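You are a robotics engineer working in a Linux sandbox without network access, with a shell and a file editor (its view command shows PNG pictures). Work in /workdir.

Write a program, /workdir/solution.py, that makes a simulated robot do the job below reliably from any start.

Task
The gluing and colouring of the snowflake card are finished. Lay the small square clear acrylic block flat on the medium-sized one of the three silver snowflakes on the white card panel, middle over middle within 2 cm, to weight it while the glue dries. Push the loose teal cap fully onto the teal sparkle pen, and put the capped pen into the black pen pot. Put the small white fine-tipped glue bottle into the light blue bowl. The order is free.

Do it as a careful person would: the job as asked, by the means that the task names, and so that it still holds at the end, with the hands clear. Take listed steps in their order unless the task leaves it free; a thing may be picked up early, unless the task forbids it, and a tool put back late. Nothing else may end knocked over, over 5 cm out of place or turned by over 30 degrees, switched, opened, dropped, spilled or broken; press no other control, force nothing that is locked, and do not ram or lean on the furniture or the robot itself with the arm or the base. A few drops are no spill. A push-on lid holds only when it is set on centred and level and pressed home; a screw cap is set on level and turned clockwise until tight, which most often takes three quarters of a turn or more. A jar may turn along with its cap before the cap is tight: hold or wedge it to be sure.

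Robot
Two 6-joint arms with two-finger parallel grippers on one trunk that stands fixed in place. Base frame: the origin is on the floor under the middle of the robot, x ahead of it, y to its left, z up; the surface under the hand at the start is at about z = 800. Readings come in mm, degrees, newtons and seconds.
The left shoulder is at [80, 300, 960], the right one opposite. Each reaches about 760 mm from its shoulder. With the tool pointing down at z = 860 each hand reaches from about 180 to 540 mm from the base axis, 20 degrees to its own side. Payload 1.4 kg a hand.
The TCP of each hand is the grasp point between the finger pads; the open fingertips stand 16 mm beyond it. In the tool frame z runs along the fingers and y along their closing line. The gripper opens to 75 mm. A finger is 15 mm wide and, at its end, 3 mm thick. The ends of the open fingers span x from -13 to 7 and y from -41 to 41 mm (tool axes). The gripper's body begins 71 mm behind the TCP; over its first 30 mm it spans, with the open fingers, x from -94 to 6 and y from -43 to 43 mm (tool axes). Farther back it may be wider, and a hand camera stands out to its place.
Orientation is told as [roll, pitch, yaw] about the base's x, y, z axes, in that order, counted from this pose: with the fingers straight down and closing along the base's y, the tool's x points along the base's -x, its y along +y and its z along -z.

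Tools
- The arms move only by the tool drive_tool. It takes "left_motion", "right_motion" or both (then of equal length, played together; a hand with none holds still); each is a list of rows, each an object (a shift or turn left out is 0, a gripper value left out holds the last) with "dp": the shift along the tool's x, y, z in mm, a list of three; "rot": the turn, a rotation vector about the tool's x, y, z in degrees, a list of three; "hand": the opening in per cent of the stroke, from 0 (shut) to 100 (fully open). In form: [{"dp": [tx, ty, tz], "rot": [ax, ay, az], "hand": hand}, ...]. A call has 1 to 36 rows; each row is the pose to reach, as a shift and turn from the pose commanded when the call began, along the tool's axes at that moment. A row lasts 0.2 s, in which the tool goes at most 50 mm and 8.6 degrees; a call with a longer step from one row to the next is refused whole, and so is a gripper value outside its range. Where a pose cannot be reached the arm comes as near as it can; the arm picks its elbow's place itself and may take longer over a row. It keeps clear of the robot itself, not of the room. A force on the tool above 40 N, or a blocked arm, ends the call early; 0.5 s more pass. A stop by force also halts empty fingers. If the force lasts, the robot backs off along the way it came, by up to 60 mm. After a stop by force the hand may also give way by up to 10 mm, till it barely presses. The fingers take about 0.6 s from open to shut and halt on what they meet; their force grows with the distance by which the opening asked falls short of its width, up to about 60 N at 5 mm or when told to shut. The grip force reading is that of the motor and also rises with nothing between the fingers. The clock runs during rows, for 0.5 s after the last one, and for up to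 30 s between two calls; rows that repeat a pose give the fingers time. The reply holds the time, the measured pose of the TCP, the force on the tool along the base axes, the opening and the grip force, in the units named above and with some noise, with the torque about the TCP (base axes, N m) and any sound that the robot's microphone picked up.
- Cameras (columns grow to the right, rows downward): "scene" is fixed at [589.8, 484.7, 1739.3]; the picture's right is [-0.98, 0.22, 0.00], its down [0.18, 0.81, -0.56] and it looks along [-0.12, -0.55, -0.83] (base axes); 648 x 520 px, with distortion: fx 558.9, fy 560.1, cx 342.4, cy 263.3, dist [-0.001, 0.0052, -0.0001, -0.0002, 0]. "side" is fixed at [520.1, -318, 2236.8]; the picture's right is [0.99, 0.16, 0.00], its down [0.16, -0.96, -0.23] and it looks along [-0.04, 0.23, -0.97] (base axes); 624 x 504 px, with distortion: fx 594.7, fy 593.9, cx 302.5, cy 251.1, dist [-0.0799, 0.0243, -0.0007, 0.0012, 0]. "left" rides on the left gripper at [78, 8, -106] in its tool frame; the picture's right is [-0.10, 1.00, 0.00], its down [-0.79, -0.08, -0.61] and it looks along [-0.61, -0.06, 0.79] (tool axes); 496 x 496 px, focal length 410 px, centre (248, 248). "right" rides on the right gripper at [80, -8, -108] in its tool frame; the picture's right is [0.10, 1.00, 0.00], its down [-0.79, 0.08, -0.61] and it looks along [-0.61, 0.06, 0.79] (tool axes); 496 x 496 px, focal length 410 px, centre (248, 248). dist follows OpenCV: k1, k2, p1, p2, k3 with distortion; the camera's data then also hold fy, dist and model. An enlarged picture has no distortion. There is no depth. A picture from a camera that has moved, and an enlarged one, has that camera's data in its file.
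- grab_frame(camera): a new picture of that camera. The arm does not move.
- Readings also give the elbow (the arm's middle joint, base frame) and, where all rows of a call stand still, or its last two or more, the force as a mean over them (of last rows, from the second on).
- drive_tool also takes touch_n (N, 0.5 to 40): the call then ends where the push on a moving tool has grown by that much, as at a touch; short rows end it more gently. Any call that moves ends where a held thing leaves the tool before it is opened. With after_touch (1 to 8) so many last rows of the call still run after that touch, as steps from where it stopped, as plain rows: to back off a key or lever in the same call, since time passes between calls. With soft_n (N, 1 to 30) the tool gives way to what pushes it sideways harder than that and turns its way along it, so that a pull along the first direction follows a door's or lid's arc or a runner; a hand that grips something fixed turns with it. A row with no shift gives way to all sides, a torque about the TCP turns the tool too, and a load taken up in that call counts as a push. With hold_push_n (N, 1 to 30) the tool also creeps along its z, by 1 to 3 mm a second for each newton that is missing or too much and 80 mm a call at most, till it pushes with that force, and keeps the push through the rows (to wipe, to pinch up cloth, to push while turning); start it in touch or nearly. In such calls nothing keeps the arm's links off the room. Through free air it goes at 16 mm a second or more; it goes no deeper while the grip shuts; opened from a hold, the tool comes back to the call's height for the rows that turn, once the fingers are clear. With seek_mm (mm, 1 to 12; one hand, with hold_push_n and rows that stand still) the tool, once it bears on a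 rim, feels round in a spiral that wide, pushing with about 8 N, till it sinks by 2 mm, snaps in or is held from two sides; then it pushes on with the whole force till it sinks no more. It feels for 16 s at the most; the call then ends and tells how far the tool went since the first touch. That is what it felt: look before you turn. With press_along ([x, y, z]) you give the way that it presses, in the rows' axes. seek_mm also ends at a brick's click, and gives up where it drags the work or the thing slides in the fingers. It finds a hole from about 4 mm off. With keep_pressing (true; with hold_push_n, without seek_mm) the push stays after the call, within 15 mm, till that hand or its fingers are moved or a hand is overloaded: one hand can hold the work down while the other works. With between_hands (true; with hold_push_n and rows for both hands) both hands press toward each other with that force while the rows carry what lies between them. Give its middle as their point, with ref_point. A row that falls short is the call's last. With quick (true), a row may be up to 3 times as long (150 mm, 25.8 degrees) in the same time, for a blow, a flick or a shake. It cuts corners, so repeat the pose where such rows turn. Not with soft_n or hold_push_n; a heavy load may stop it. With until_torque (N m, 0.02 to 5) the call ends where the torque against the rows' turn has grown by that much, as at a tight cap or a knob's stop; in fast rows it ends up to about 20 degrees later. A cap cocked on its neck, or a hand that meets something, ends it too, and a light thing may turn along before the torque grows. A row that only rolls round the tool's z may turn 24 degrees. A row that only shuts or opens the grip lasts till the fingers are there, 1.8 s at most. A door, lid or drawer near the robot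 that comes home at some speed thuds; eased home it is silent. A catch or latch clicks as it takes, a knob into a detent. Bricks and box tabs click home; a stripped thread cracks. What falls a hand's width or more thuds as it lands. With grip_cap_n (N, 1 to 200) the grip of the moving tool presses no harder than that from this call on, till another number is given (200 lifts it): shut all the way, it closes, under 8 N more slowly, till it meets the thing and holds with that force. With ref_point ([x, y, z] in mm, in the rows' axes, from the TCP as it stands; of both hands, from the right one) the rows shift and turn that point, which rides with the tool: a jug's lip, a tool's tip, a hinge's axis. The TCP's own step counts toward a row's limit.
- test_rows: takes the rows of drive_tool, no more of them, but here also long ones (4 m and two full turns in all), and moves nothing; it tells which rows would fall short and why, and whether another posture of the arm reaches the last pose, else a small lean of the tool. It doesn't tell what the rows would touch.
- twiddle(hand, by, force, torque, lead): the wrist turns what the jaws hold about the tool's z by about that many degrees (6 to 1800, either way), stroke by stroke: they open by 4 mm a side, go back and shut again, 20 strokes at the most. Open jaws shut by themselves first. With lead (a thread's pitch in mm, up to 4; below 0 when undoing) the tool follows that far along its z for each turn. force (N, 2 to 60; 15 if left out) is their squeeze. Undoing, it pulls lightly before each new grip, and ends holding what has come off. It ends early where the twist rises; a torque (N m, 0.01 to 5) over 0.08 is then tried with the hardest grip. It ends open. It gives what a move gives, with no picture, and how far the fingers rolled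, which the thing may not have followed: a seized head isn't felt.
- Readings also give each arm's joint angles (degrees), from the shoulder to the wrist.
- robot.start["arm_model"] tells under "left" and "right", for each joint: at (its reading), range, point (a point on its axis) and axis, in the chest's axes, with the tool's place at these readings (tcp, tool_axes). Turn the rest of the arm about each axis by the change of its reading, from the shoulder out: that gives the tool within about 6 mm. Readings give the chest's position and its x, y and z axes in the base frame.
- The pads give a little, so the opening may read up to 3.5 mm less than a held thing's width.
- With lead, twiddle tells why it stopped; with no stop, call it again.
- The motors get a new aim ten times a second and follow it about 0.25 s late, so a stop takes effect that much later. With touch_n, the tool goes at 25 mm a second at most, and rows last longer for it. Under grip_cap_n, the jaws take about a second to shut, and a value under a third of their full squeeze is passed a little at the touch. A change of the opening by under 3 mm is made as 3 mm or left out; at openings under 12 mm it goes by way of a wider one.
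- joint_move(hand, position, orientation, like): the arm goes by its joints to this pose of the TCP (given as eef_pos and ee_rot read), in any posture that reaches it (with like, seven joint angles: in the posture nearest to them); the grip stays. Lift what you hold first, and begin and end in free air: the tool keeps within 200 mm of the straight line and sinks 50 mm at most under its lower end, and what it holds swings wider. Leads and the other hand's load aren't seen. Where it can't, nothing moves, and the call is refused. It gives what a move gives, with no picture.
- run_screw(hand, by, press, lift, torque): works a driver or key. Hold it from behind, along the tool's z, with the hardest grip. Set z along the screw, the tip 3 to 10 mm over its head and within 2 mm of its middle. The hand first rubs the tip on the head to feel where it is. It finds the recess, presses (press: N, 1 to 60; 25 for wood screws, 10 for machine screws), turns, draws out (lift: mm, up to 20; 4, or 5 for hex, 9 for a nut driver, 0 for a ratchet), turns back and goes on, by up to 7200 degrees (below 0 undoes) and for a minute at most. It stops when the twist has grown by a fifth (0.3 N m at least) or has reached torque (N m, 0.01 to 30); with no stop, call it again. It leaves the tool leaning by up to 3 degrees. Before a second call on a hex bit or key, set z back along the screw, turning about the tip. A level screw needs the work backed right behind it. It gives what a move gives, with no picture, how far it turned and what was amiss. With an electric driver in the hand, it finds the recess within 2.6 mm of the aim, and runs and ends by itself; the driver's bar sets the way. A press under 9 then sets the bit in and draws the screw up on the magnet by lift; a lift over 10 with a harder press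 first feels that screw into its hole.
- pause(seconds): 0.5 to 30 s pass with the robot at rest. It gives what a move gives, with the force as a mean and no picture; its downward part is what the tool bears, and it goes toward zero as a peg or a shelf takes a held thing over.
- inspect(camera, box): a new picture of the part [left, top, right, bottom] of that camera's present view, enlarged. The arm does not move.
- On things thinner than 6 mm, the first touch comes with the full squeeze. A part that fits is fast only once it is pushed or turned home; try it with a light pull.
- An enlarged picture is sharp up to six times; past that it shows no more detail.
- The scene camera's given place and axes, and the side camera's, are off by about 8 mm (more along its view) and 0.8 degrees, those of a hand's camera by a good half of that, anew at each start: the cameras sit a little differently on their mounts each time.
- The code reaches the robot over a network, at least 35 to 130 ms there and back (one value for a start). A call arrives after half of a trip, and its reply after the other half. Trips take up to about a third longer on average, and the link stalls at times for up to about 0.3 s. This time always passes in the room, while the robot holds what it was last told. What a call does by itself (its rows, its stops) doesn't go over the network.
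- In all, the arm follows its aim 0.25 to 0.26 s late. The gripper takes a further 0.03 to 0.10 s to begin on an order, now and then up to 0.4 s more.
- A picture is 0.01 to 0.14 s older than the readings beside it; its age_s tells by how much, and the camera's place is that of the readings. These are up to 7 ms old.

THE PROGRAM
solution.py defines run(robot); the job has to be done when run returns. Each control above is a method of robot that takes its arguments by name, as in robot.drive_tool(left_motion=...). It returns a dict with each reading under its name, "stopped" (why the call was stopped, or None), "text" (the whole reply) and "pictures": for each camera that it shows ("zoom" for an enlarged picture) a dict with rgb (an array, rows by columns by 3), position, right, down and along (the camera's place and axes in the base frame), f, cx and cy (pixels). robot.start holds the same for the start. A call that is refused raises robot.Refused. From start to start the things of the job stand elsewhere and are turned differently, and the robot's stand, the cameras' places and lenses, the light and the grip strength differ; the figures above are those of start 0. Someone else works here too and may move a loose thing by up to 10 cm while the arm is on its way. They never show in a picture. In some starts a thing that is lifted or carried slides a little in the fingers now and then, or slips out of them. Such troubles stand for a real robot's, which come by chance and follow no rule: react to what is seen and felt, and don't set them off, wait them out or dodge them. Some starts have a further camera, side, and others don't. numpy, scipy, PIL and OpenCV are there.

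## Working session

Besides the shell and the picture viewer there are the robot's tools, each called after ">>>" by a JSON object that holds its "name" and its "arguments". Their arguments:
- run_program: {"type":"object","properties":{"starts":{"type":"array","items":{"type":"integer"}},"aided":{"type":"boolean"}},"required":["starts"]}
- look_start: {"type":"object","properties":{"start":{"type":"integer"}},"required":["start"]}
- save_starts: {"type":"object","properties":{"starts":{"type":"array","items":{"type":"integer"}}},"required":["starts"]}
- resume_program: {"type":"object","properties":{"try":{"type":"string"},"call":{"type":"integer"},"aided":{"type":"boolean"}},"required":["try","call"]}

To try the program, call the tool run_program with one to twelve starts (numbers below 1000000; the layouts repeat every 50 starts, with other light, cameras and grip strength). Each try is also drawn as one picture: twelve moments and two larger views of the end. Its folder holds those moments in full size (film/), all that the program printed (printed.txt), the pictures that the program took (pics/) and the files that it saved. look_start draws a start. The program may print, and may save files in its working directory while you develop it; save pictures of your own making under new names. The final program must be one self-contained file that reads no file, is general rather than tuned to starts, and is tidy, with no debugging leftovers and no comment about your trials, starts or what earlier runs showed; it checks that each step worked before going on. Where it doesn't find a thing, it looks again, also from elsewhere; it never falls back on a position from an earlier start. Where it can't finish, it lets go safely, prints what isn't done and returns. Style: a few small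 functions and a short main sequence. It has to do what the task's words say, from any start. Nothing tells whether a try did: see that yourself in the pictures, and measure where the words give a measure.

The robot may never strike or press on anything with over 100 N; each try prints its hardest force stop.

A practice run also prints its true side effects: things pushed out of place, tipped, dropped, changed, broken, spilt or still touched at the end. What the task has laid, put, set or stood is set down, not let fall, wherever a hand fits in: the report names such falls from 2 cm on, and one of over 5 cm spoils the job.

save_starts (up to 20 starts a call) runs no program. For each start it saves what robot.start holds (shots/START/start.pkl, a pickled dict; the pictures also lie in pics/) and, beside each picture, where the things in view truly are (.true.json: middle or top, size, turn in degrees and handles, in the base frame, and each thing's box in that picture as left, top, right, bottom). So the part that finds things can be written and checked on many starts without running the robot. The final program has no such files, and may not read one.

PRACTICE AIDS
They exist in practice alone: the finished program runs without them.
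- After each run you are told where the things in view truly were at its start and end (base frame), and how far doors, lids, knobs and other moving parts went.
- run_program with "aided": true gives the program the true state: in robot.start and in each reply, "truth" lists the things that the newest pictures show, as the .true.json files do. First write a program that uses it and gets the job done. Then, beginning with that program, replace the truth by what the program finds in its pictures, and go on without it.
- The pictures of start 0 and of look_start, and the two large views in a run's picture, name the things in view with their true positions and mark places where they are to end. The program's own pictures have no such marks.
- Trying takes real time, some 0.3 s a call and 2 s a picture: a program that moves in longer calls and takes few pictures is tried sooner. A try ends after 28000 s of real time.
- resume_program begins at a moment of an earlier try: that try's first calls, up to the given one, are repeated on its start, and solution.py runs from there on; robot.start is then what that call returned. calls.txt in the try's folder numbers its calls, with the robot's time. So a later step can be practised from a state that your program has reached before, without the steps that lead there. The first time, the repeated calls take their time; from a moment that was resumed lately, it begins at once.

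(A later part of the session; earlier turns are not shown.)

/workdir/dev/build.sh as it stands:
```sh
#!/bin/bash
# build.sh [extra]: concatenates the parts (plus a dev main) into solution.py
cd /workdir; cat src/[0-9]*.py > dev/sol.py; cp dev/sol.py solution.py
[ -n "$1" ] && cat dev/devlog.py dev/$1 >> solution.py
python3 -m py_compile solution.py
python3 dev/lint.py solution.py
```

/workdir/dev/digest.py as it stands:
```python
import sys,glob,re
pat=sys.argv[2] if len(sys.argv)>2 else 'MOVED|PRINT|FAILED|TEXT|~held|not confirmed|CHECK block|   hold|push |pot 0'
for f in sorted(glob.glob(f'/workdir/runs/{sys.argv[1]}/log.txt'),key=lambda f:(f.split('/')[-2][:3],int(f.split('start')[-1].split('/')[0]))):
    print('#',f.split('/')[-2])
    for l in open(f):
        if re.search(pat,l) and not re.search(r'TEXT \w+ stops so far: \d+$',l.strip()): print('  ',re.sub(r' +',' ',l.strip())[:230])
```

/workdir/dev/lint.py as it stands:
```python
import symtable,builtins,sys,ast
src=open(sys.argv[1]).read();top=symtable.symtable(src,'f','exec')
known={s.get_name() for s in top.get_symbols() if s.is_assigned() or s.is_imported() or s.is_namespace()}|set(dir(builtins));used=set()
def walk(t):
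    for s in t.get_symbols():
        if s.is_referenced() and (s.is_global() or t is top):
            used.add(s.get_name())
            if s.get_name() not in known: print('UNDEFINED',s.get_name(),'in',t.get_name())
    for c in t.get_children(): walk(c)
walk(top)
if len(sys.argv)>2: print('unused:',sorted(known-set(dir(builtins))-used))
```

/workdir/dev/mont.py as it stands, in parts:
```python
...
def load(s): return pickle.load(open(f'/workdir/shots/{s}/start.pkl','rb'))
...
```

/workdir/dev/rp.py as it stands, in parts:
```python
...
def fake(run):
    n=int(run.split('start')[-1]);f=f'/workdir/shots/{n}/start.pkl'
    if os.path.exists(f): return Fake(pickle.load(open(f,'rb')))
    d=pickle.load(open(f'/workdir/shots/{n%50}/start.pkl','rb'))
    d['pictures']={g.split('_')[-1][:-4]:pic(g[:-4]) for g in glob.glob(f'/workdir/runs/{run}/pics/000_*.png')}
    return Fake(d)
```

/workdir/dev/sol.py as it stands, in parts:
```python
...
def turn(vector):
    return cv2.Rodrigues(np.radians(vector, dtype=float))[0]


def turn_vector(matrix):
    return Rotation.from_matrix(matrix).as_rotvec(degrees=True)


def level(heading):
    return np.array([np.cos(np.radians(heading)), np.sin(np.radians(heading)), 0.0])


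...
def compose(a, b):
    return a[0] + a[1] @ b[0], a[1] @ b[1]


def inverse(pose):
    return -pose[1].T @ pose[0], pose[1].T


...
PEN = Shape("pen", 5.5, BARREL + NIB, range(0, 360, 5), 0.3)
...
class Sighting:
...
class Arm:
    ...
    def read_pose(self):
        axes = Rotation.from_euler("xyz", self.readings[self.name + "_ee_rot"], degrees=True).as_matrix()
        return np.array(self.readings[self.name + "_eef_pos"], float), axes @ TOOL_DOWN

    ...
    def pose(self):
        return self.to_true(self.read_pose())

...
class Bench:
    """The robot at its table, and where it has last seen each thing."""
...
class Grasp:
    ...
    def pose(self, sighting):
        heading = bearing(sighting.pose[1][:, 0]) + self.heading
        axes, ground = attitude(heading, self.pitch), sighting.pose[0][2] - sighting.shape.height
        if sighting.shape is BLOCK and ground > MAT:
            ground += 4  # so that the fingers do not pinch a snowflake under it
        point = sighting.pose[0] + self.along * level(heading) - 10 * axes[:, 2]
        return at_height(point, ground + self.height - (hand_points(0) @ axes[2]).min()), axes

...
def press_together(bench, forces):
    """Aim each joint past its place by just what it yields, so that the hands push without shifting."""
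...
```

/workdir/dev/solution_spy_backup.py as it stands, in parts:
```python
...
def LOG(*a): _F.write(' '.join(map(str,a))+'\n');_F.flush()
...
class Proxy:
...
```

```bash
cd /workdir; python3 dev/digest.py '077*' 'MOVED|PRINT|CRASH|TEXT|CHECK block|CHECK low' | grep -v "joint 4 at its end"; sed -n '/== put_glue/,$p' runs/077_start250/log.txt | cut -c1-420;  sed -n '/== put_pen/,$p' runs/077_start253/log.txt | cut -c1-250
```

```text
# 077_start225
   427s PRINT Setback: the left hand misses the block.
   ~MOVED small acrylic block [558. -5. 805.] -> [512. 24. 805.] yaw 157.0 tilt 0 between 415s and 440s
   CHECK low 10.2 true (9.0, 9)
   CHECK block 0.45 seen [-10.8 5.2 5. ] true [-11. 4. 5.]
   502s PRINT Done.
# 077_start227
   238s PRINT Setback: the pen had to be moved first.
   CHECK low 8.4 true (8.0, 3)
   CHECK block 0.36 seen [ 1.5 -3.1 5. ] true [-2. 4. 5.]
   473s PRINT Done.
# 077_start238
   365s PRINT Setback: the left hand misses the block.
   ~MOVED small acrylic block [475. 40. 805.] -> [466. -40. 805.] yaw -112.0 tilt 0 between 355s and 377s
   CHECK low 4.2 true (2.0, 4)
   CHECK block 0.43 seen [-2.3 0.2 5. ] true [-2. 0. 5.]
   445s PRINT Done.
# 077_start239
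   CHECK low 8.1 true (6.0, 1)
   CHECK block 0.36 seen [ 3.3 -1.9 5. ] true [ 4. -2. 5.]
   437s PRINT Done.
# 077_start250
   TEXT left heard: thud
   TEXT left heard: thud
   CHECK low 6.4 true (5.0, 6)
   CHECK block 0.42 seen [-2.9 -2.9 5. ] true [-3. 2. 5.]
   419s PRINT Done.
# 077_start251
   CHECK low 8.8 true (9.0, 1)
   CHECK block 0.46 seen [ 0.4 -0.9 5. ] true [ 0. -1. 5.]
   413s PRINT Done.
# 077_start252
   CHECK low 8.9 true (10.0, 6)
   CHECK block 0.46 seen [-7.5 -3.4 5. ] true [-8. -4. 5.]
   437s PRINT Done.
# 077_start253
   422s PRINT Setback: the block had slid in the fingers.
   ~MOVED large silver snowflake [784. -34. 804.] -> [785. -29. 804.] yaw -29.0 tilt 0 between 399s and 458s
   CHECK low 1.8 true (4.0, 5)
   CHECK block 0.61 seen [-5. -0.3 5. ] true [-5. 0. 6.]
   494s PRINT Done.
# 077_start254
   CHECK low 9.0 true (11.0, 0)
   CHECK block 0.49 seen [-1.4 -0.9 5. ] true [-2. -2. 5.]
   445s PRINT Done.
# 077_start255
   CHECK low 8.2 true (9.0, 8)
   CHECK block 0.48 seen [-2.3 1.7 5. ] true [-2. 1. 5.]
   443s PRINT Done.
# 077_start256
   CHECK low 6.7 true (5.0, 1)
   CHECK block 0.46 seen [-1.9 1.3 5. ] true [-2. 1. 5.]
   420s PRINT Done.
# 077_start257
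   CHECK low 6.6 true (7.0, 8)
   CHECK block 0.25 seen [-5.3 -4.2 5. ] true [-4. 0. 5.]
   417s PRINT Done.
== put_glue_in_bowl 186s [-15. -30. 108.  62.  80. -10.] [ -6.  12. 118.   9.  86.  -5.]
190s inspect scene bowl@[ 489.2 -330.4  841. ]/0:0.80 -> bowl@[ 489.7 -329.4  841. ]/0:0.60 cpu0.1
CHECK glue scene True 0.24 bowl 0.6
190s inspect scene bowl@[ 489.7 -329.4  841. ]/0:0.60 -> bowl@[ 487.7 -331.9  841. ]/0:0.62 cpu0.1
CHECK glue side True 0.45 bowl 0.62
190s inspect scene pen@[495.7 100.1 805.5]/90:0.55 -> pen@[495.7 100.1 805.5]/90:0.55 cpu0.5
190s best_grasp pen@[495.7 100.1 805.5]/90:0.55 -> left h0 p90 a10 cpu0.1
  confirm pen 0.51 [ 0.  -1.5  0. ]
  grip left 10.6 28.3 [495.8 109.4 814.8] [-5.2, 1.8, 1.2]
211s lift pen@[495.7 100.1 805.5]/90:0.55 left h0 p90 a10 -> left cpu0.6
  grip right 10.6 60.3 [ 437.3  -65.6 1029.4] [1.1, -0.7, -0.3]
== pass_pen 247s [-18. -33. 108.  61.  76. -13.] [15.  4. 73. 62. 99. 11.]
247s inspect scene cap@[560.7 130.6 820. ]/0:0.51 -> cap@[560.7 130.6 820. ]/0:0.51 cpu0.0
247s best_grasp cap@[560.7 130.6 820. ]/0:0.51 -> left h-10 p61 a0 cpu0.2
  confirm cap 0.65 [-1.5  0.5  0. ]
  grip left 12.2 38.2 [553.2 131.9 838.7] [-1.7, 1.2, 1.7]
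266s lift cap@[560.7 130.6 820. ]/0:0.51 left h-10 p61 a0 -> left cpu0.5
  creep 18 70/3.4 69/2.7 66/2.5 64/3.0 61/0.9 56/3.2 54/2.3 49/4.1 46/0.3 42/1.9 38/1.7 33/1.8 29/0.7 25/0.8 20/0.5 16/0.9 12/0.7 7/0.2 ang [0.2 0.9]
  capfit 0.64/0.66:3 0.64/0.65:1 0.54/0.66:0 0.66:0 0.66:0 0.64:0 0.65:0 0.63:0 0.61:0 0.61:0 0.62:0 0.55:3
  push 15.0 ['stopped', 'text', 'time', 'chest position', 'chest axes', 'truth', 'pictures', 'arm_model', 'heard']
== cap_pen 320s [ 7. 43. 62. 67. 22. 64.] [-16. -32. 109.  62.  78. -13.]
  TEXT left heard: thud
   ~held teal sparkle pen left off in tool by [209.1  -3.  110.8] scene 327.5
328s inspect scene pen pot@[447. 279. 898.]/0:0.58 -> pen pot@[447. 279. 898.]/0:0.59 cpu0.2
   ~held teal sparkle pen left off in tool by [ 170.3 -215.6  206.3] left 334.6
   hold pen [0.04, 0.01] [0. 0. 0. 0. 0. 0.]
   hold pen [0.05, 0.01] [0. 0. 0. 0. 0. 0.]
   ~held teal sparkle pen left off in tool by [ 135.4 -213.   180.5] left 339.2
   hold pen [0.04, 0.02] [0. 0. 0. 0. 0. 0.]
   hold pen [0.04, 0.01] [0. 0. 0. 0. 0. 0.]
   ~held teal sparkle pen left off in tool by [ 122.3 -212.6  161.8] scene 341.6
  pot 5 est butt [ 10.3  -2.7 127.8] true butt [-151.7 -467.5 -310.5] mid [ -60. -211.    3.]
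   ~held teal sparkle pen left off in tool by [  64.9 -215.2   52.3] scene 350.6
  pot 13 est butt [ 6.  -1.7  6.8] true butt [-140.5 -467.5 -160.5] mid [ -60. -211.    3.]
  potmiss 2/2 1/0 0/-0 3/-8 1/2 0/-0 1/2 1/-1 1/1 0/0 0/1 1/-1
  TEXT left heard: thud
358s inspect scene pen pot@[447. 279. 898.]/0:0.59 -> pen pot@[447. 279. 898.]/0:0.58 cpu0.2
  teal scene 0
  teal side 96
== put_pen_in_pot 358s [-17. -33. 108.  61.  77. -13.] [-16. -32. 109.  62.  78. -13.]
  flake [0. 0. 0.] 0.105
358s inspect scene block@[456.5 -40.7 805. ]/60:0.49 -> block@[456.3 -41.1 805. ]/61:0.49 cpu0.1
358s best_grasp block@[456.3 -41.1 805. ]/61:0.49 -> left h270 p42 a-20 cpu0.3
  confirm block 0.57 [-0.6  2.1  0. ]
  grip left 47.0 26.0 [431.7 -27.1 817.5] [-1.6, 0.5, 1.5]
380s lift block@[456.3 -41.1 805. ]/61:0.49 left h270 p42 a-20 -> left cpu0.4
  flake [0. 0. 0.] 0.104
CHECK slid False 0.66 (array([ 1.5, -2.2, -1.6]), 6)
CHECK low 6.4 true (5.0, 6)
  flake [ 50. -47.   0.] 0.044
  blockfit [-2.8  2.5  5. ] 0.26
  blockfit [-2.7 -2.4  5. ] 0.39
  blockfit [-2.9 -2.9  5. ] 0.42
CHECK block 0.42 seen [-2.9 -2.9  5. ] true [-3.  2.  5.]
== lay_block_on_flake 419s [-18. -34. 108.  60.  76. -13.] [-16. -32. 109.  62.  78. -13.]
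419s PRINT Done.
== put_pen_in_pot 366s [-17. -30. 108.  62.  77.  -8.] [-18. -35. 108.  61.  77. -15.]
  flake [0. 0. 0.] 0.136
366s inspect scene block@[482.1 -24.9 805. ]/19:0.51 -> block@[482.1 -24.9 805. ]/20:0.54 cpu0.1
366s best_grasp block@[482.1 -24.9 805. ]/20:0.54 -> left h0 p42 a-20 cpu0.4
  confirm block 0.44 [ 3.8 -1.8  0. ]
  grip left 47.0 28.9 [460.4 -36.6 817.5] [-2.3, 3.8, 0.7]
388s lift block@[482.1 -24.9 805. ]/20:0.54 left h0 p42 a-20 -> left cpu0.3
   ~held small acrylic block left off in tool by [19.5  0.2  6.7] scene 388.2
  flake [0. 0. 0.] 0.138
CHECK slid True 0.37 (array([17.5, -4.4,  4.7]), 38)
422s inspect scene block@[446.1  12.7 805. ]/0:1.00 -> block@[446.6  13.7 805. ]/5:0.63 cpu0.1
422s inspect side block@[446.1  12.7 805. ]/0:1.00 -> block@[446.   12.2 805. ]/4:0.59 cpu0.1
422s inspect scene block@[446.6  14.1 805. ]/5:0.69 -> block@[446.6  13.6 805. ]/5:0.59 cpu0.2
== set_down 422s [-18. -31. 108.  62.  76.  -8.] [-17. -35. 108.  61.  77. -15.]
422s PRINT Setback: the block had slid in the fingers.
  flake [0. 0. 0.] 0.077
429s inspect scene block@[446.6  13.6 805. ]/5:0.59 -> block@[446.6  13.6 805. ]/4:0.62 cpu0.1
429s best_grasp block@[446.6  13.6 805. ]/4:0.62 -> left h0 p42 a-20 cpu0.4
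  confirm block 0.47 [ 2.3 -3.3  0. ]
  grip left 47.0 26.3 [423.1   7.9 817.7] [-2.3, 0.7, 1.6]
   ~held small acrylic block left off in tool by [ 1.9 -0.  -2.2] left 448.8
451s lift block@[446.6  13.6 805. ]/4:0.62 left h0 p42 a-20 -> left cpu0.4
  flake [0. 0. 0.] 0.079
   ~MOVED large silver snowflake [784. -34. 804.] -> [785. -29. 804.] yaw -29.0 tilt 0 between 399s and 458s
CHECK slid False 0.62 (array([ 0.6, -4.3, -3.7]), 6)
CHECK low 1.8 true (4.0, 5)
  flake [ 52. -42.   0.] 0.05
  blockfit [-5.  -0.3  5. ] 0.62
  blockfit [-5.  -0.3  5. ] 0.59
  blockfit [-5.  -0.3  5. ] 0.61
CHECK block 0.61 seen [-5.  -0.3  5. ] true [-5.  0.  6.]
== lay_block_on_flake 494s [-18. -31. 109.  62.  76.  -8.] [-18. -35. 107.  61.  77. -15.]
494s PRINT Done.
```

View /workdir/runs/077_start250/film.png

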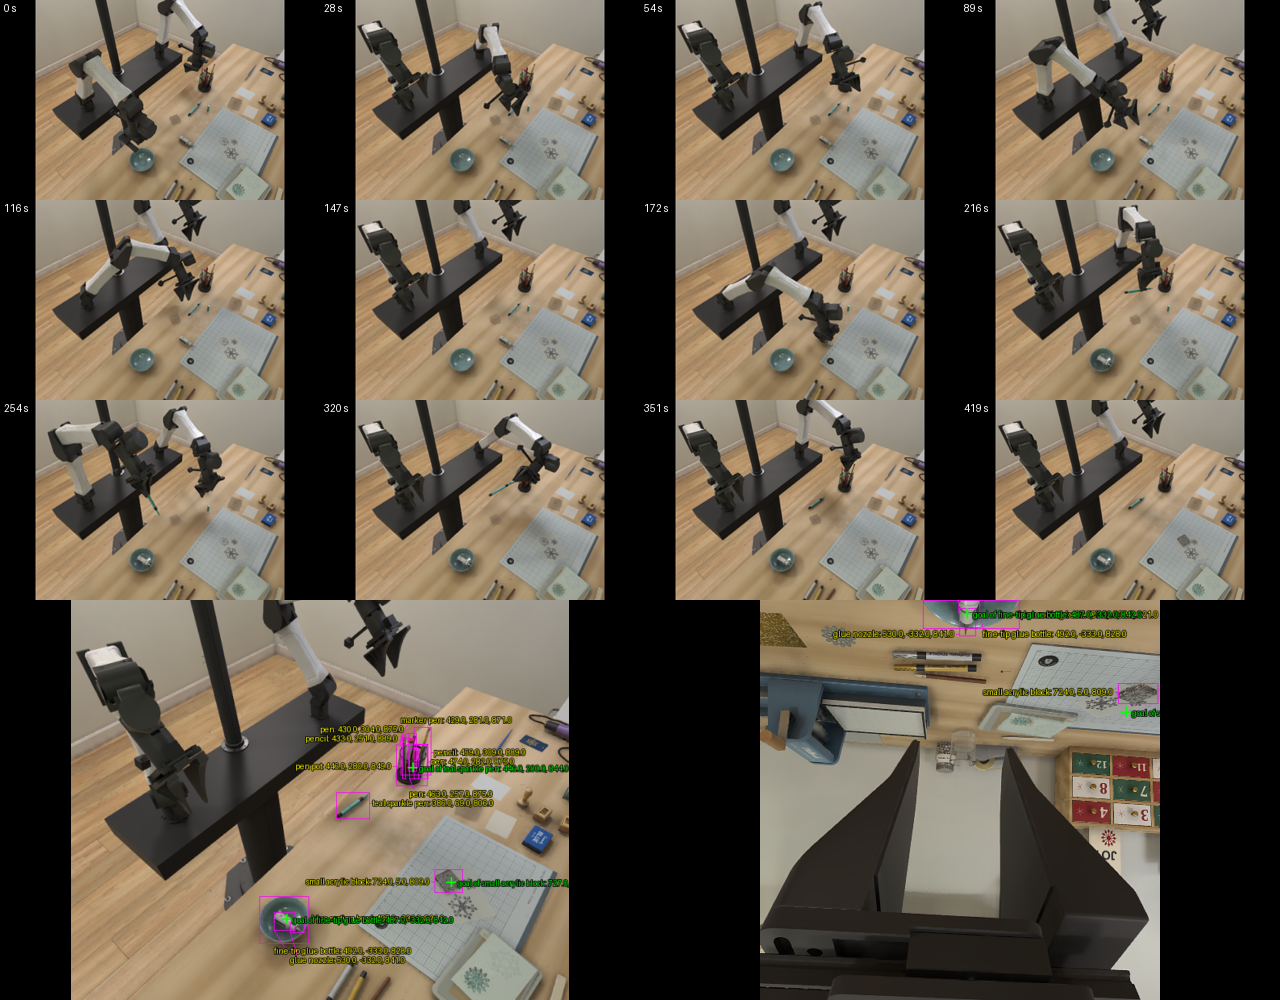

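```bash
cd /workdir; awk '$2>296 && $2<336' runs/077_start250/calls.txt | tr '\n' ';'; cat > solution.py <<'E'
import numpy as np
def run(robot):
    s=robot.start
    print('TEXT',s['text'][-700:])
    for k in ('left','right'): print(k,s[k+'_eef_pos'],s[k+'_force'],s[k+'_grip_width'])
    r=robot.grab_frame(camera='side');T={t['name']:t for t in r['truth']}
    if 'teal pen cap' not in T or 'teal sparkle pen' not in T:
        r=robot.grab_frame(camera='left');T.update({t['name']:t for t in r['truth']})
    a,b=T['teal pen cap'],T['teal sparkle pen'];print(a,b);print('dist',np.linalg.norm(np.subtract(a['centre'],b['centre'])))
E
```

```text
204 296.8 s drive_tool;205 296.8 s grab_frame;206 296.9 s grab_frame;207 298.3 s drive_tool;208 298.4 s grab_frame;209 298.4 s grab_frame;210 299.8 s drive_tool;211 299.9 s grab_frame;212 299.9 s grab_frame;213 301.3 s drive_tool;214 301.4 s grab_frame;215 301.5 s grab_frame;216 302.8 s drive_tool;217 302.9 s grab_frame;218 302.9 s grab_frame;219 304.7 s drive_tool;220 305.9 s drive_tool;221 307.1 s drive_tool;222 310.0 s drive_tool;223 310.0 s grab_frame;224 310.1 s grab_frame;225 311.5 s drive_tool;226 312.5 s drive_tool;227 314.1 s drive_tool;228 319.8 s drive_tool;229 326.7 s drive_tool;230 327.5 s drive_tool;231 327.6 s inspect;232 327.8 s inspect;233 333.8 s drive_tool;234 334.6 s drive_tool;235 334.7 s grab_frame;236 334.7 s inspect;237 335.3 s grab_frame;238 335.4 s inspect;
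```

>>> {"name": "resume_program", "arguments": {"try": "077_start250", "call": 221, "aided": true}}

```text
start 250: the program ran to its end; ended at 307 s after 1 calls; force stops 0; side effects: pen teal is still touched; pen teal/cap is still touched; picture: runs/078_start250/film.png
truly, at the start (base frame, mm): small acrylic block middle [452.0, -39.0, 805.0], turned -28.0 degrees; medium silver snowflake middle [727.0, 3.0, 804.0], turned -88.0 degrees; teal sparkle pen middle [495.0, 99.0, 806.0], turned -90.0 degrees; pen pot middle [446.0, 280.0, 849.0], turned 5.0 degrees; fine-tip glue bottle middle [575.0, -120.0, 812.0], turned -90.0 degrees; blue sorting bowl middle [487.0, -332.0, 821.0], turned 37.0 degrees; pen middle [430.0, 304.0, 875.0], turned -59.0 degrees; marker pen middle [429.0, 281.0, 871.0], turned 112.0 degrees; pencil middle [433.0, 251.0, 889.0], turned 67.0 degrees; pencil middle [459.0, 309.0, 889.0], turned -114.0 degrees; pen middle [463.0, 257.0, 875.0], turned 125.0 degrees; pen middle [474.0, 282.0, 875.0], turned -173.0 degrees; silver sparkle pen middle [664.0, -368.0, 806.0], turned 95.0 degrees; glue nozzle middle [615.0, -120.0, 812.0], turned -90.0 degrees; silver pen cap middle [669.0, -424.0, 806.0], turned 95.0 degrees; teal pen cap middle [560.0, 130.0, 820.0], turned -90.0 degrees
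truly, at the end (base frame, mm): small acrylic block middle [452.0, -39.0, 805.0], turned -28.0 degrees; medium silver snowflake middle [727.0, 3.0, 804.0], turned -88.0 degrees; teal sparkle pen middle [463.0, -1.0, 1027.0], turned -20.0 degrees; pen pot middle [446.0, 280.0, 849.0], turned 5.0 degrees; fine-tip glue bottle middle [492.0, -333.0, 828.0], turned -90.0 degrees; blue sorting bowl middle [487.0, -332.0, 821.0], turned 37.0 degrees; teal pen cap middle [482.0, 51.0, 1027.0], turned -20.0 degrees; pencil middle [433.0, 251.0, 889.0], turned 67.0 degrees; pen middle [463.0, 257.0, 875.0], turned 125.0 degrees; pen middle [474.0, 282.0, 875.0], turned -173.0 degrees; marker pen middle [429.0, 281.0, 871.0], turned 112.0 degrees; pencil middle [459.0, 309.0, 889.0], turned -114.0 degrees; pen middle [430.0, 304.0, 875.0], turned -59.0 degrees; large acrylic block middle [655.0, 275.0, 806.0], turned -82.0 degrees; glue nozzle middle [530.0, -332.0, 841.0], turned -90.0 degrees; small silver snowflake middle [769.0, 33.0, 804.0], turned -67.0 degrees
TEXT torque: [0.16, 0.08, 0.01]
left_grip_width: 10.9
left_gripper_force: 30.5
left_joint angles: [8.3, 42.9, 0.0, 62.7, 66.3, 22.3, 64.6]
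left_elbow: [257.8, 271.0, 1153.0]
right_eef_pos: [447.1, -36.7, 1022.6]
right_ee_rot: [94.6, -33.2, -28.6]
right_force: [-7.7, -12.0, -0.2]
right_ft_torque: [-0.07, -0.1, -0.02]
right_grip_width: 10.2
right_gripper_force: 59.7
right_joint angles: [15.5, 19.9, 0.0, 129.5, -65.3, 41.7, 61.1]
right_elbow: [166.1, -270.9, 1207.9]
left joints allow a turn about the tool's z of: [190.0, -50.0]
right joints allow a turn about the tool's z of: [50.0, -170.0]
chest position: [-0.0, 0.0, 960.2]
chest axes: [[1.0, 0.0, 0.0], [0.0, 1.0, 0.0], [0.0, 0.0, 1.0]]
heard: snap
left [478.1, 68.0, 1042.8] [5.4, 9.9, 0.3] 10.9
right [447.1, -36.7, 1022.6] [-7.7, -12.0, -0.2] 10.2
{'name': 'teal pen cap', 'centre': [482.0, 51.0, 1027.0], 'size': [11.0, 11.0, 40.0], 'yaw': -20.0, 'tilt': 90, 'foot_top_z': [1020.0, 1035.0]} {'name': 'teal sparkle pen', 'centre': [463.0, -1.0, 1027.0], 'size': [11.0, 11.0, 139.0], 'yaw': -20.0, 'tilt': 90, 'foot_top_z': [1019.0, 1035.0]}
dist 55.362442142665635
```

>>> {"name": "resume_program", "arguments": {"try": "077_start250", "call": 222, "aided": true}}

```text
start 250: the program ran to its end; ended at 310 s after 1 calls; force stops 0; side effects: pen teal is still touched; pen teal/cap is still touched; picture: runs/079_start250/film.png
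truly, at the start (base frame, mm): small acrylic block middle [452.0, -39.0, 805.0], turned -28.0 degrees; medium silver snowflake middle [727.0, 3.0, 804.0], turned -88.0 degrees; teal sparkle pen middle [495.0, 99.0, 806.0], turned -90.0 degrees; pen pot middle [446.0, 280.0, 849.0], turned 5.0 degrees; fine-tip glue bottle middle [575.0, -120.0, 812.0], turned -90.0 degrees; blue sorting bowl middle [487.0, -332.0, 821.0], turned 37.0 degrees; pen middle [430.0, 304.0, 875.0], turned -59.0 degrees; marker pen middle [429.0, 281.0, 871.0], turned 112.0 degrees; pencil middle [433.0, 251.0, 889.0], turned 67.0 degrees; pencil middle [459.0, 309.0, 889.0], turned -114.0 degrees; pen middle [463.0, 257.0, 875.0], turned 125.0 degrees; pen middle [474.0, 282.0, 875.0], turned -173.0 degrees; silver sparkle pen middle [664.0, -368.0, 806.0], turned 95.0 degrees; glue nozzle middle [615.0, -120.0, 812.0], turned -90.0 degrees; silver pen cap middle [669.0, -424.0, 806.0], turned 95.0 degrees; teal pen cap middle [560.0, 130.0, 820.0], turned -90.0 degrees
truly, at the end (base frame, mm): small acrylic block middle [452.0, -39.0, 805.0], turned -28.0 degrees; medium silver snowflake middle [727.0, 3.0, 804.0], turned -88.0 degrees; teal sparkle pen middle [463.0, -1.0, 1027.0], turned -20.0 degrees; pen pot middle [446.0, 280.0, 849.0], turned 5.0 degrees; fine-tip glue bottle middle [492.0, -333.0, 828.0], turned -90.0 degrees; blue sorting bowl middle [487.0, -332.0, 821.0], turned 37.0 degrees; teal pen cap middle [483.0, 52.0, 1028.0], turned -20.0 degrees; pencil middle [433.0, 251.0, 889.0], turned 67.0 degrees; pen middle [463.0, 257.0, 875.0], turned 125.0 degrees; pen middle [474.0, 282.0, 875.0], turned -173.0 degrees; marker pen middle [429.0, 281.0, 871.0],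 turned 112.0 degrees; pencil middle [459.0, 309.0, 889.0], turned -114.0 degrees; pen middle [430.0, 304.0, 875.0], turned -59.0 degrees; large acrylic block middle [655.0, 275.0, 806.0], turned -82.0 degrees; glue nozzle middle [530.0, -332.0, 841.0], turned -90.0 degrees; small silver snowflake middle [769.0, 33.0, 804.0], turned -67.0 degrees
TEXT t_torque: [-0.11, 0.08, -0.02]
left_grip_width: 10.6
left_gripper_force: 31.1
left_joint angles: [7.5, 43.3, 0.0, 62.0, 66.9, 22.4, 63.6]
left_elbow: [258.8, 274.0, 1152.0]
right_eef_pos: [448.8, -39.7, 1021.8]
right_ee_rot: [94.5, -32.9, -28.8]
right_force: [-2.8, -0.6, 0.4]
right_ft_torque: [0.01, 0.05, -0.01]
right_grip_width: 10.2
right_gripper_force: 59.7
right_joint angles: [15.1, 20.0, 0.0, 129.5, -65.1, 41.6, 61.2]
right_elbow: [166.1, -270.9, 1207.9]
left joints allow a turn about the tool's z of: [190.0, -50.0]
right joints allow a turn about the tool's z of: [50.0, -170.0]
chest position: [-0.0, 0.0, 960.2]
chest axes: [[1.0, 0.0, 0.0], [0.0, 1.0, 0.0], [0.0, 0.0, 1.0]]
heard: pop
left [481.7, 73.9, 1042.6] [-6.1, -1.5, -1.9] 10.6
right [448.8, -39.7, 1021.8] [-2.8, -0.6, 0.4] 10.2
{'name': 'teal pen cap', 'centre': [483.0, 52.0, 1028.0], 'size': [11.0, 11.0, 40.0], 'yaw': -20.0, 'tilt': 90, 'foot_top_z': [1020.0, 1035.0]} {'name': 'teal sparkle pen', 'centre': [463.0, -1.0, 1027.0], 'size': [11.0, 11.0, 139.0], 'yaw': -20.0, 'tilt': 90, 'foot_top_z': [1019.0, 1035.0]}
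dist 56.65686189686118
```

>>> {"name": "resume_program", "arguments": {"try": "077_start250", "call": 228, "aided": true}}

```text
start 250: the program ran to its end; ended at 320 s after 1 calls; force stops 0; side effects: pen teal/cap is still touched; pen teal does not stay where it was left; picture: runs/080_start250/film.png
truly, at the start (base frame, mm): small acrylic block middle [452.0, -39.0, 805.0], turned -28.0 degrees; medium silver snowflake middle [727.0, 3.0, 804.0], turned -88.0 degrees; teal sparkle pen middle [495.0, 99.0, 806.0], turned -90.0 degrees; pen pot middle [446.0, 280.0, 849.0], turned 5.0 degrees; fine-tip glue bottle middle [575.0, -120.0, 812.0], turned -90.0 degrees; blue sorting bowl middle [487.0, -332.0, 821.0], turned 37.0 degrees; pen middle [430.0, 304.0, 875.0], turned -59.0 degrees; marker pen middle [429.0, 281.0, 871.0], turned 112.0 degrees; pencil middle [433.0, 251.0, 889.0], turned 67.0 degrees; pencil middle [459.0, 309.0, 889.0], turned -114.0 degrees; pen middle [463.0, 257.0, 875.0], turned 125.0 degrees; pen middle [474.0, 282.0, 875.0], turned -173.0 degrees; silver sparkle pen middle [664.0, -368.0, 806.0], turned 95.0 degrees; glue nozzle middle [615.0, -120.0, 812.0], turned -90.0 degrees; silver pen cap middle [669.0, -424.0, 806.0], turned 95.0 degrees; teal pen cap middle [560.0, 130.0, 820.0], turned -90.0 degrees
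truly, at the end (base frame, mm): small acrylic block middle [452.0, -39.0, 805.0], turned -28.0 degrees; medium silver snowflake middle [727.0, 3.0, 804.0], turned -88.0 degrees; teal sparkle pen middle [458.0, -5.0, 1013.0], turned -42.0 degrees; pen pot middle [446.0, 280.0, 849.0], turned 5.0 degrees; fine-tip glue bottle middle [492.0, -333.0, 828.0], turned -90.0 degrees; blue sorting bowl middle [487.0, -332.0, 821.0], turned 37.0 degrees; teal pen cap middle [483.0, 52.0, 1028.0], turned -20.0 degrees; pencil middle [433.0, 251.0, 889.0], turned 67.0 degrees; pen middle [463.0, 257.0, 875.0], turned 125.0 degrees; pen middle [474.0, 282.0, 875.0], turned -173.0 degrees; marker pen middle [429.0, 281.0, 871.0], turned 112.0 degrees; pencil middle [459.0, 309.0, 889.0], turned -114.0 degrees; pen middle [430.0, 304.0, 875.0], turned -59.0 degrees; glue nozzle middle [530.0, -332.0, 841.0], turned -90.0 degrees; large acrylic block middle [655.0, 275.0, 806.0], turned -82.0 degrees; small silver snowflake middle [769.0, 33.0, 804.0], turned -67.0 degrees
TEXT ean force: [-5.33, -0.92, -1.29]
left_ft_torque: [-0.03, -0.04, 0.0]
left_grip_width: 10.6
left_gripper_force: 31.2
left_joint angles: [7.5, 43.4, 0.0, 61.9, 66.9, 22.4, 63.6]
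left_elbow: [259.9, 274.1, 1152.1]
right_eef_pos: [288.0, -340.5, 1087.8]
right_ee_rot: [0.5, -42.4, 0.7]
right_force: [0.3, 0.6, -1.2]
right_mean force: [0.45, 0.28, -1.3]
right_ft_torque: [0.02, -0.06, 0.04]
right_grip_width: 35.5
right_gripper_force: 0.1
right_joint angles: [-16.1, -32.0, 0.0, 109.4, 61.6, 78.2, -12.6]
right_elbow: [-55.0, -267.1, 1183.9]
right joints allow a turn about the tool's z of: [140.0, -110.0]
chest position: [-0.0, 0.0, 960.2]
chest axes: [[1.0, 0.0, 0.0], [0.0, 1.0, 0.0], [0.0, 0.0, 1.0]]
left [482.1, 74.1, 1042.8] [-5.2, -1.3, -1.5] 10.6
right [288.0, -340.5, 1087.8] [0.3, 0.6, -1.2] 35.5
{'name': 'teal pen cap', 'centre': [483.0, 52.0, 1028.0], 'size': [11.0, 11.0, 40.0], 'yaw': -20.0, 'tilt': 90, 'foot_top_z': [1021.0, 1036.0]} {'name': 'teal sparkle pen', 'centre': [458.0, -5.0, 1013.0], 'size': [11.0, 11.0, 139.0], 'yaw': -42.0, 'tilt': 73, 'foot_top_z': [986.0, 1041.0]}
dist 64.02343321003646
```

```bash
cd /workdir; cat dev/m_w.py; cat dev/devlog.py; grep -h "teal " runs/0[5-7]*/log.txt | grep -E "^  teal (scene|side)" | awk '{print $2,$3}' | sort -k1,1 -k2,2n | awk '{a[$1]=a[$1]" "$2} END{for(k in a) print k,a[k]}'; grep -h "   hold pen" runs/0[5-7]*/log.txt | sed 's/.*pen \[\([0-9.]*\), \([0-9.]*\)\].*/\1 \2/' | awk '{m=$1>$2?$1:$2; print m}' | sort -n | head -30 | tr '\n' ' '
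```

```text
import sys,glob;sys.path.insert(0,'/workdir/dev')
RUN='066_start174'
def run(robot):
    try:
        import rp
        st=pickle.load(open(f"/workdir/runs/{RUN}/state.pkl","rb"))
        bench=Bench(Proxy(robot,rp.fake(RUN).start));bench.left.readings.update(robot.pause(seconds=0.5))
        for a,e,g in zip(bench.arms,st['errors'],st['grey']): a.errors,a.grey=e,g
        for c,(e,g) in zip(bench.cameras,st['cams']): c.error,c.grey=e,g
        bench.flake=st['flake'];bench.mat=bench.flake+MAT_MIDDLE
        f=open(f'/workdir/runs/{RUN}/keep.pkl','rb')
        while True:
            k=pickle.load(f)
            if k[0]=='blockhold': break
        arm=bench.left;arm.held=Sighting(BLOCK,k[-1])
        def tr(tag):
            TRUTH.clear();note_truth(robot.grab_frame(camera='scene'));note_truth(robot.grab_frame(camera='left'));b,f=TRUTH.get('small acrylic block'),TRUTH.get('medium silver snowflake')
            low=placed(arm.holding(),BLOCK.points())[:,2].min() if arm.held else 0
            LOG(tag,'est',A@((arm.holding()[0] if arm.held else arm.pose()[0])-bench.flake),'low',round(low-CARD,1),'hand low',round(placed(arm.pose(),hand_points(48))[:,2].min()-CARD,1),'true',b and (A@(np.array(b['centre'])-bench.flake),b['tilt'],b['foot_top_z'][0]-CARD),'flake',f and (A@(np.array(f['centre'])-bench.flake),f['tilt']),'F',A@arm.readings[arm.name+'_force'],'open',arm.opening())
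        pose=block_on_flake(bench,arm,arm.held.pose)[1];h=level(bearing(pose[1][:,2]));A=np.array([h,np.cross(Z,h),Z])
        back=35*Z-20*h;c=compose(pose,arm.held.pose)
        LOG('plan',A@(c[0]-bench.flake),'tilt',np.degrees(np.arccos(c[1][2,2])),'room',arm.room(pose))
        tr('start');sp=Arm.step
        def step(s,g,speed=60): sp(s,g,speed);tr('step')
        Arm.step=step
        arm.slide(shifted(pose, 8 * Z), (0.6, 1), speed=40)
        arm.slide(pose, (0.6, 1), speed=30)
        arm.grip(arm.opening()+16);arm.held=None;tr('opened');bench.pause(1);tr('opened')
        arm.slide(shifted(arm.pose(), back), (0.3, 1));bench.pause(4);tr('end')
    except Exception: LOG(traceback.format_exc())

import pickle, time, traceback
np.set_printoptions(precision=1,suppress=True,linewidth=200)
_F=open('log.txt','w')
def LOG(*a): _F.write(' '.join(map(str,a))+'\n');_F.flush()
TRUTH={}
def note_truth(r):
    for t in r.get('truth') or []:
        if t['name'] not in ('pen','pencil'): TRUTH[t['name']]=t
def dumpview(v): return (v.picture,v.pose,v.grey)
def trace(bench):
    G=globals()
    def brief(v):
        if isinstance(v,Sighting): return f'{v.shape.name}@{v.pose[0]}/{bearing(v.pose[1][:,0]):.0f}:{v.score:.2f}'
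        if isinstance(v,tuple) and len(v)==2 and isinstance(v[1],Grasp): v=v[1]
        if isinstance(v,Grasp): return f'{v.arm.name} h{v.heading} p{v.pitch} a{v.along}'
        if isinstance(v,(Arm,FixedCamera)): return v.name
        return ''
    def wrap(n):
        f=G[n]
        def g(*a,**k):
            t=time.process_time();r=f(*a,**k)
            if n!='best_grasp' or a[1].score>0: LOG(f"{bench.left.readings['time']:.0f}s",n,*[b for b in map(brief,a) if b],'->',brief(r),f'cpu{time.process_time()-t:.1f}')
            return r
        G[n]=g
    for n in ('inspect','best_grasp','lift'): wrap(n)
    gr=Arm.grip
    def grip(s,o,f=200):
        gr(s,o,f)
        if o==0: LOG('  grip',s.name,s.opening(),s.readings[s.name+'_gripper_force'],s.pose()[0],s.readings[s.name+'_force'])
    Arm.grip=grip
    cl=Arm.call
    def call(s,rows,**o):
        cl(s,rows,**o);t=s.readings['text']
        extra=[l for l in t.split('\n') if not l.startswith(('time','left_','right_','chest','truth')) and 'joints allow' not in l and 'stops so far' not in l]
        if any(extra): LOG('  TEXT',s.name,' '.join(extra)[:300])
    Arm.call=call

SNAPS={}
def axis_of(t):
    y,k=np.radians(t['yaw']),np.radians(t['tilt']);return np.array([np.sin(k)*np.cos(y),np.sin(k)*np.sin(y),np.cos(k)])
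def SNAP(bench,tag,pts=None):
    rb=bench.left.robot;d={'views':{},'arms':{}};TRUTH.clear()
    held=[a.holding() for a in bench.arms if a.held]
    if pts is None: pts=np.vstack([placed(a.holding(),a.held.shape.points()) for a in bench.arms if a.held])
    for a in bench.arms:
        r=rb.grab_frame(camera=a.name);note_truth(r);d['views'][a.name]=dumpview(a.view(r['pictures'][a.name]))
        d['arms'][a.name]=(a.pose(),a.held and (a.held.shape.name,a.held.pose),a.opening(),a.readings[a.name+'_force'])
    d['views']['scene']=dumpview(look(bench.cameras[0],np.vstack([pts+15,pts-15])));note_truth(rb.grab_frame(camera='scene'))
    d['truth']={k:v for k,v in TRUTH.items() if 'teal' in k};SNAPS[tag]=d;pickle.dump(SNAPS,open('snaps.pkl','wb'))
    for a in bench.arms:
        if a.held:
            t=TRUTH.get('teal pen cap' if a.held.shape.name=='cap' else 'teal sparkle pen');H=a.holding()
            LOG(tag,a.name,a.held.shape.name,'open',a.opening(),'F',a.readings[a.name+'_force'],'est',H[0],round(bearing(H[1][:,0]),1),'true',t and (t['centre'],t['yaw'],t['tilt']),
                'in tool',t and placed(inverse(a.pose()),np.array(t['centre'],float)),'vs',a.held.pose[0])
def report(bench,robot):
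    note_truth(robot.grab_frame(camera='scene'))
    M={'pen':'teal sparkle pen','cap':'teal pen cap','pen pot':'pen pot','glue bottle':'fine-tip glue bottle','block':'small acrylic block','bowl':'blue sorting bowl'}
    for n,s in bench.seen.items():
        if M.get(n) in TRUTH: LOG(' ',n,round(s.score,2),(s.pose[0]-TRUTH[M[n]]['centre'])[:2],round(bearing(s.pose[1][:,0])))
class Proxy:
    def __init__(s,robot,start): s._r=robot;s.start=start
    def __getattr__(s,n): return getattr(s._r,n)
def resume(robot,rundir):
    n=int(rundir.split("start")[-1]);st=pickle.load(open(f"/workdir/runs/{rundir}/state.pkl","rb"))
    bench=Bench(Proxy(robot,pickle.load(open(f'/workdir/shots/{n}/start.pkl','rb'))));bench.left.readings.update(robot.pause(seconds=0.5))
    for a,e,g in zip(bench.arms,st['errors'],st['grey']): a.errors,a.grey=e,g
    for c,(e,g) in zip(bench.cameras,st['cams']): c.error,c.grey=e,g
    bench.flake=st['flake'];bench.mat=bench.flake+MAT_MIDDLE;return bench,st
def true_gap(bench):
    TRUTH.clear();note_truth(bench.left.robot.grab_frame(camera='scene'));p,c=TRUTH.get('teal sparkle pen'),TRUTH.get('teal pen cap')
    return p and c and (round(float(np.linalg.norm(np.subtract(p['centre'],c['centre'])))-56.5,1),p['centre'],p['yaw'],p['tilt'],c['yaw'],c['tilt'])

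_CAP=[]
def CAPLOG(bench,gap,aside):
    l,r=bench.arms;_CAP.append(f'{gap:.0f}/{np.linalg.norm(aside):.1f}')
    if gap<4 or len(_CAP)>=45: LOG('  creep',*_CAP,'ang',np.degrees(r.holding()[1].T@l.holding()[1][:,0])[1:]);_CAP.clear()
def HOLDLOG(arm,shape,pose,scores):
    d=difference(arm.holding(),pose);d[3]=0
    if max(scores)<0.25 or abs(d).max()>4: LOG(f'   hold {arm.name} {shape.name}',np.round(scores,2).tolist(),d)
def POTLOG(bench,h):
    TRUTH.clear();note_truth(bench.left.robot.grab_frame(camera='scene'));p,c,pot=TRUTH.get('teal sparkle pen'),TRUTH.get('teal pen cap'),TRUTH.get('pen pot')
    H=bench.left.holding();e=placed(H,X*-70)-at_height(bench.seen['pen pot'].pose[0],803)
    if p and c and pot: a,b=np.array(p['centre']),np.array(c['centre']);LOG('  pot',h,'est butt',e,'true butt',a+(a-b)*70/56.5-at_height(pot['centre'],803),'mid',a-at_height(pot['centre'],803))
side  0 0 0 0 0 0 0 0 0 0 0 0 0 0 0 0 0 0 0 0 0 0 0 0 1 1 1 1 1 1 1 2 2 2 2 2 2 3 3 3 3 3 3 3 4 4 4 5 5 5 6 6 7 7 8 9 10 11 11 15 17 70 96 219 220 220 221 221 250 313 334 445 595 629 703 762 781 809 852
scene  0 0 0 0 0 0 0 0 0 0 0 0 0 0 0 0 0 0 0 0 0 0 0 0 0 0 0 0 0 0 0 0 0 0 0 0 0 0 0 0 0 0 0 0 0 1 1 1 1 1 1 1 1 1 1 1 1 1 2 2 2 2 3 3 3 3 4 4 4 5 7 7 8 10 12 13 16 35 67 84 104 109 113 117 121 128 128 140 152 160 162 180 194 195 197 211 213 216 219 221 222 224 229 229 232 237 240 245 250 253 256 257 259 259 261 267 267 272 274 275 277 278 279 280 280 281 285 286 288 289 298 299 300 301 303 310 313 319 322 322 323 327 328 336 339 342 346 346 349 350 352 358 361 364 364 364 368 368 371 373 373 376 379 384 384 388 389 391 392 394 394 394 395 396 397 397 397 398 402 402 403 404 409 411 411 413 415 416 417 418 419 419 419 421 422 424 428 428 428 429 431 431 432 435 442 445 446 447 447 447 447 448 449 454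 455 459 461 462 462 463 464 465 468 469 471 472 472 472 473 473 474 475 476 479 479 486 487 487 492 493 506 508 510 510 517 522 533 535 540 598 735
0.04 0.04 0.04 0.05 0.32 0.32 0.32 0.33 0.35 0.35 0.35 0.36 0.38 0.38 0.39 0.39 0.39 0.39 0.39 0.4 0.4 0.4 0.4 0.41 0.41 0.42 0.42 0.42 0.42 0.42 
```

```bash
cd /workdir; cat > dev/m_pop.py <<'E'
import sys,glob;sys.path.insert(0,'/workdir/dev')
RUN='077_start250'
def run(robot):
    try:
        import rp
        st=pickle.load(open(f"/workdir/runs/{RUN}/state.pkl","rb"))
        bench=Bench(Proxy(robot,rp.fake(RUN).start));bench.left.readings.update(robot.start)
        for a,e,g in zip(bench.arms,st['errors'],st['grey']): a.errors,a.grey=e,g
        left,right=bench.arms;ax=level(70.2);A=np.array([ax,np.cross(Z,ax),Z])
        right.held=Sighting(PEN,compose(inverse(right.pose()),(np.array([463,-1,1027.]),turn(Z*70.2))))
        R=left.readings;p0=[a.read_pose() for a in bench.arms]
        def tr(tag):
            LOG(tag,'heard',[l for l in R['text'].split('\n') if 'heard' in l],*[(a.name,A@(a.read_pose()[0]-p[0]),A@turn_vector(a.read_pose()[1]@p[1].T),'F',A@R[a.name+'_force'],'T',np.round(100*A@R[a.name+'_ft_torque'])) for a,p in zip(bench.arms,p0)],R['left_grip_width'])
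        tr('start')
        for f in np.arange(15,-6,-1.5):
            press_together(bench,np.linspace(f,f-1.5,3));tr(f-1.5)
    except Exception: LOG(traceback.format_exc())
E
dev/build.sh m_pop.py
```

```text
(no output)
```

>>> {"name": "resume_program", "arguments": {"try": "077_start250", "call": 221, "aided": true}}

```text
start 250: the program ran to its end; ended at 322 s after 14 calls; force stops 0; side effects: pen teal is still touched; pen teal/cap is still touched; picture: runs/081_start250/film.png
truly, at the start (base frame, mm): small acrylic block middle [452.0, -39.0, 805.0], turned -28.0 degrees; medium silver snowflake middle [727.0, 3.0, 804.0], turned -88.0 degrees; teal sparkle pen middle [495.0, 99.0, 806.0], turned -90.0 degrees; pen pot middle [446.0, 280.0, 849.0], turned 5.0 degrees; fine-tip glue bottle middle [575.0, -120.0, 812.0], turned -90.0 degrees; blue sorting bowl middle [487.0, -332.0, 821.0], turned 37.0 degrees; pen middle [430.0, 304.0, 875.0], turned -59.0 degrees; marker pen middle [429.0, 281.0, 871.0], turned 112.0 degrees; pencil middle [433.0, 251.0, 889.0], turned 67.0 degrees; pencil middle [459.0, 309.0, 889.0], turned -114.0 degrees; pen middle [463.0, 257.0, 875.0], turned 125.0 degrees; pen middle [474.0, 282.0, 875.0], turned -173.0 degrees; silver sparkle pen middle [664.0, -368.0, 806.0], turned 95.0 degrees; glue nozzle middle [615.0, -120.0, 812.0], turned -90.0 degrees; silver pen cap middle [669.0, -424.0, 806.0], turned 95.0 degrees; teal pen cap middle [560.0, 130.0, 820.0], turned -90.0 degrees
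truly, at the end (base frame, mm): small acrylic block middle [452.0, -39.0, 805.0], turned -28.0 degrees; medium silver snowflake middle [727.0, 3.0, 804.0], turned -88.0 degrees; teal sparkle pen middle [467.0, -7.0, 1024.0], turned -21.0 degrees; pen pot middle [446.0, 280.0, 849.0], turned 5.0 degrees; fine-tip glue bottle middle [492.0, -333.0, 828.0], turned -90.0 degrees; blue sorting bowl middle [487.0, -332.0, 821.0], turned 37.0 degrees; teal pen cap middle [495.0, 67.0, 1023.0], turned -18.0 degrees; pencil middle [433.0, 251.0, 889.0], turned 67.0 degrees; pen middle [463.0, 257.0, 875.0], turned 125.0 degrees; pen middle [474.0, 282.0, 875.0], turned -173.0 degrees; marker pen middle [429.0, 281.0, 871.0], turned 112.0 degrees; pencil middle [459.0, 309.0, 889.0], turned -114.0 degrees; pen middle [430.0, 304.0, 875.0], turned -59.0 degrees; large acrylic block middle [655.0, 275.0, 806.0], turned -82.0 degrees; glue nozzle middle [530.0, -332.0, 841.0], turned -90.0 degrees; small silver snowflake middle [769.0, 33.0, 804.0], turned -67.0 degrees
```

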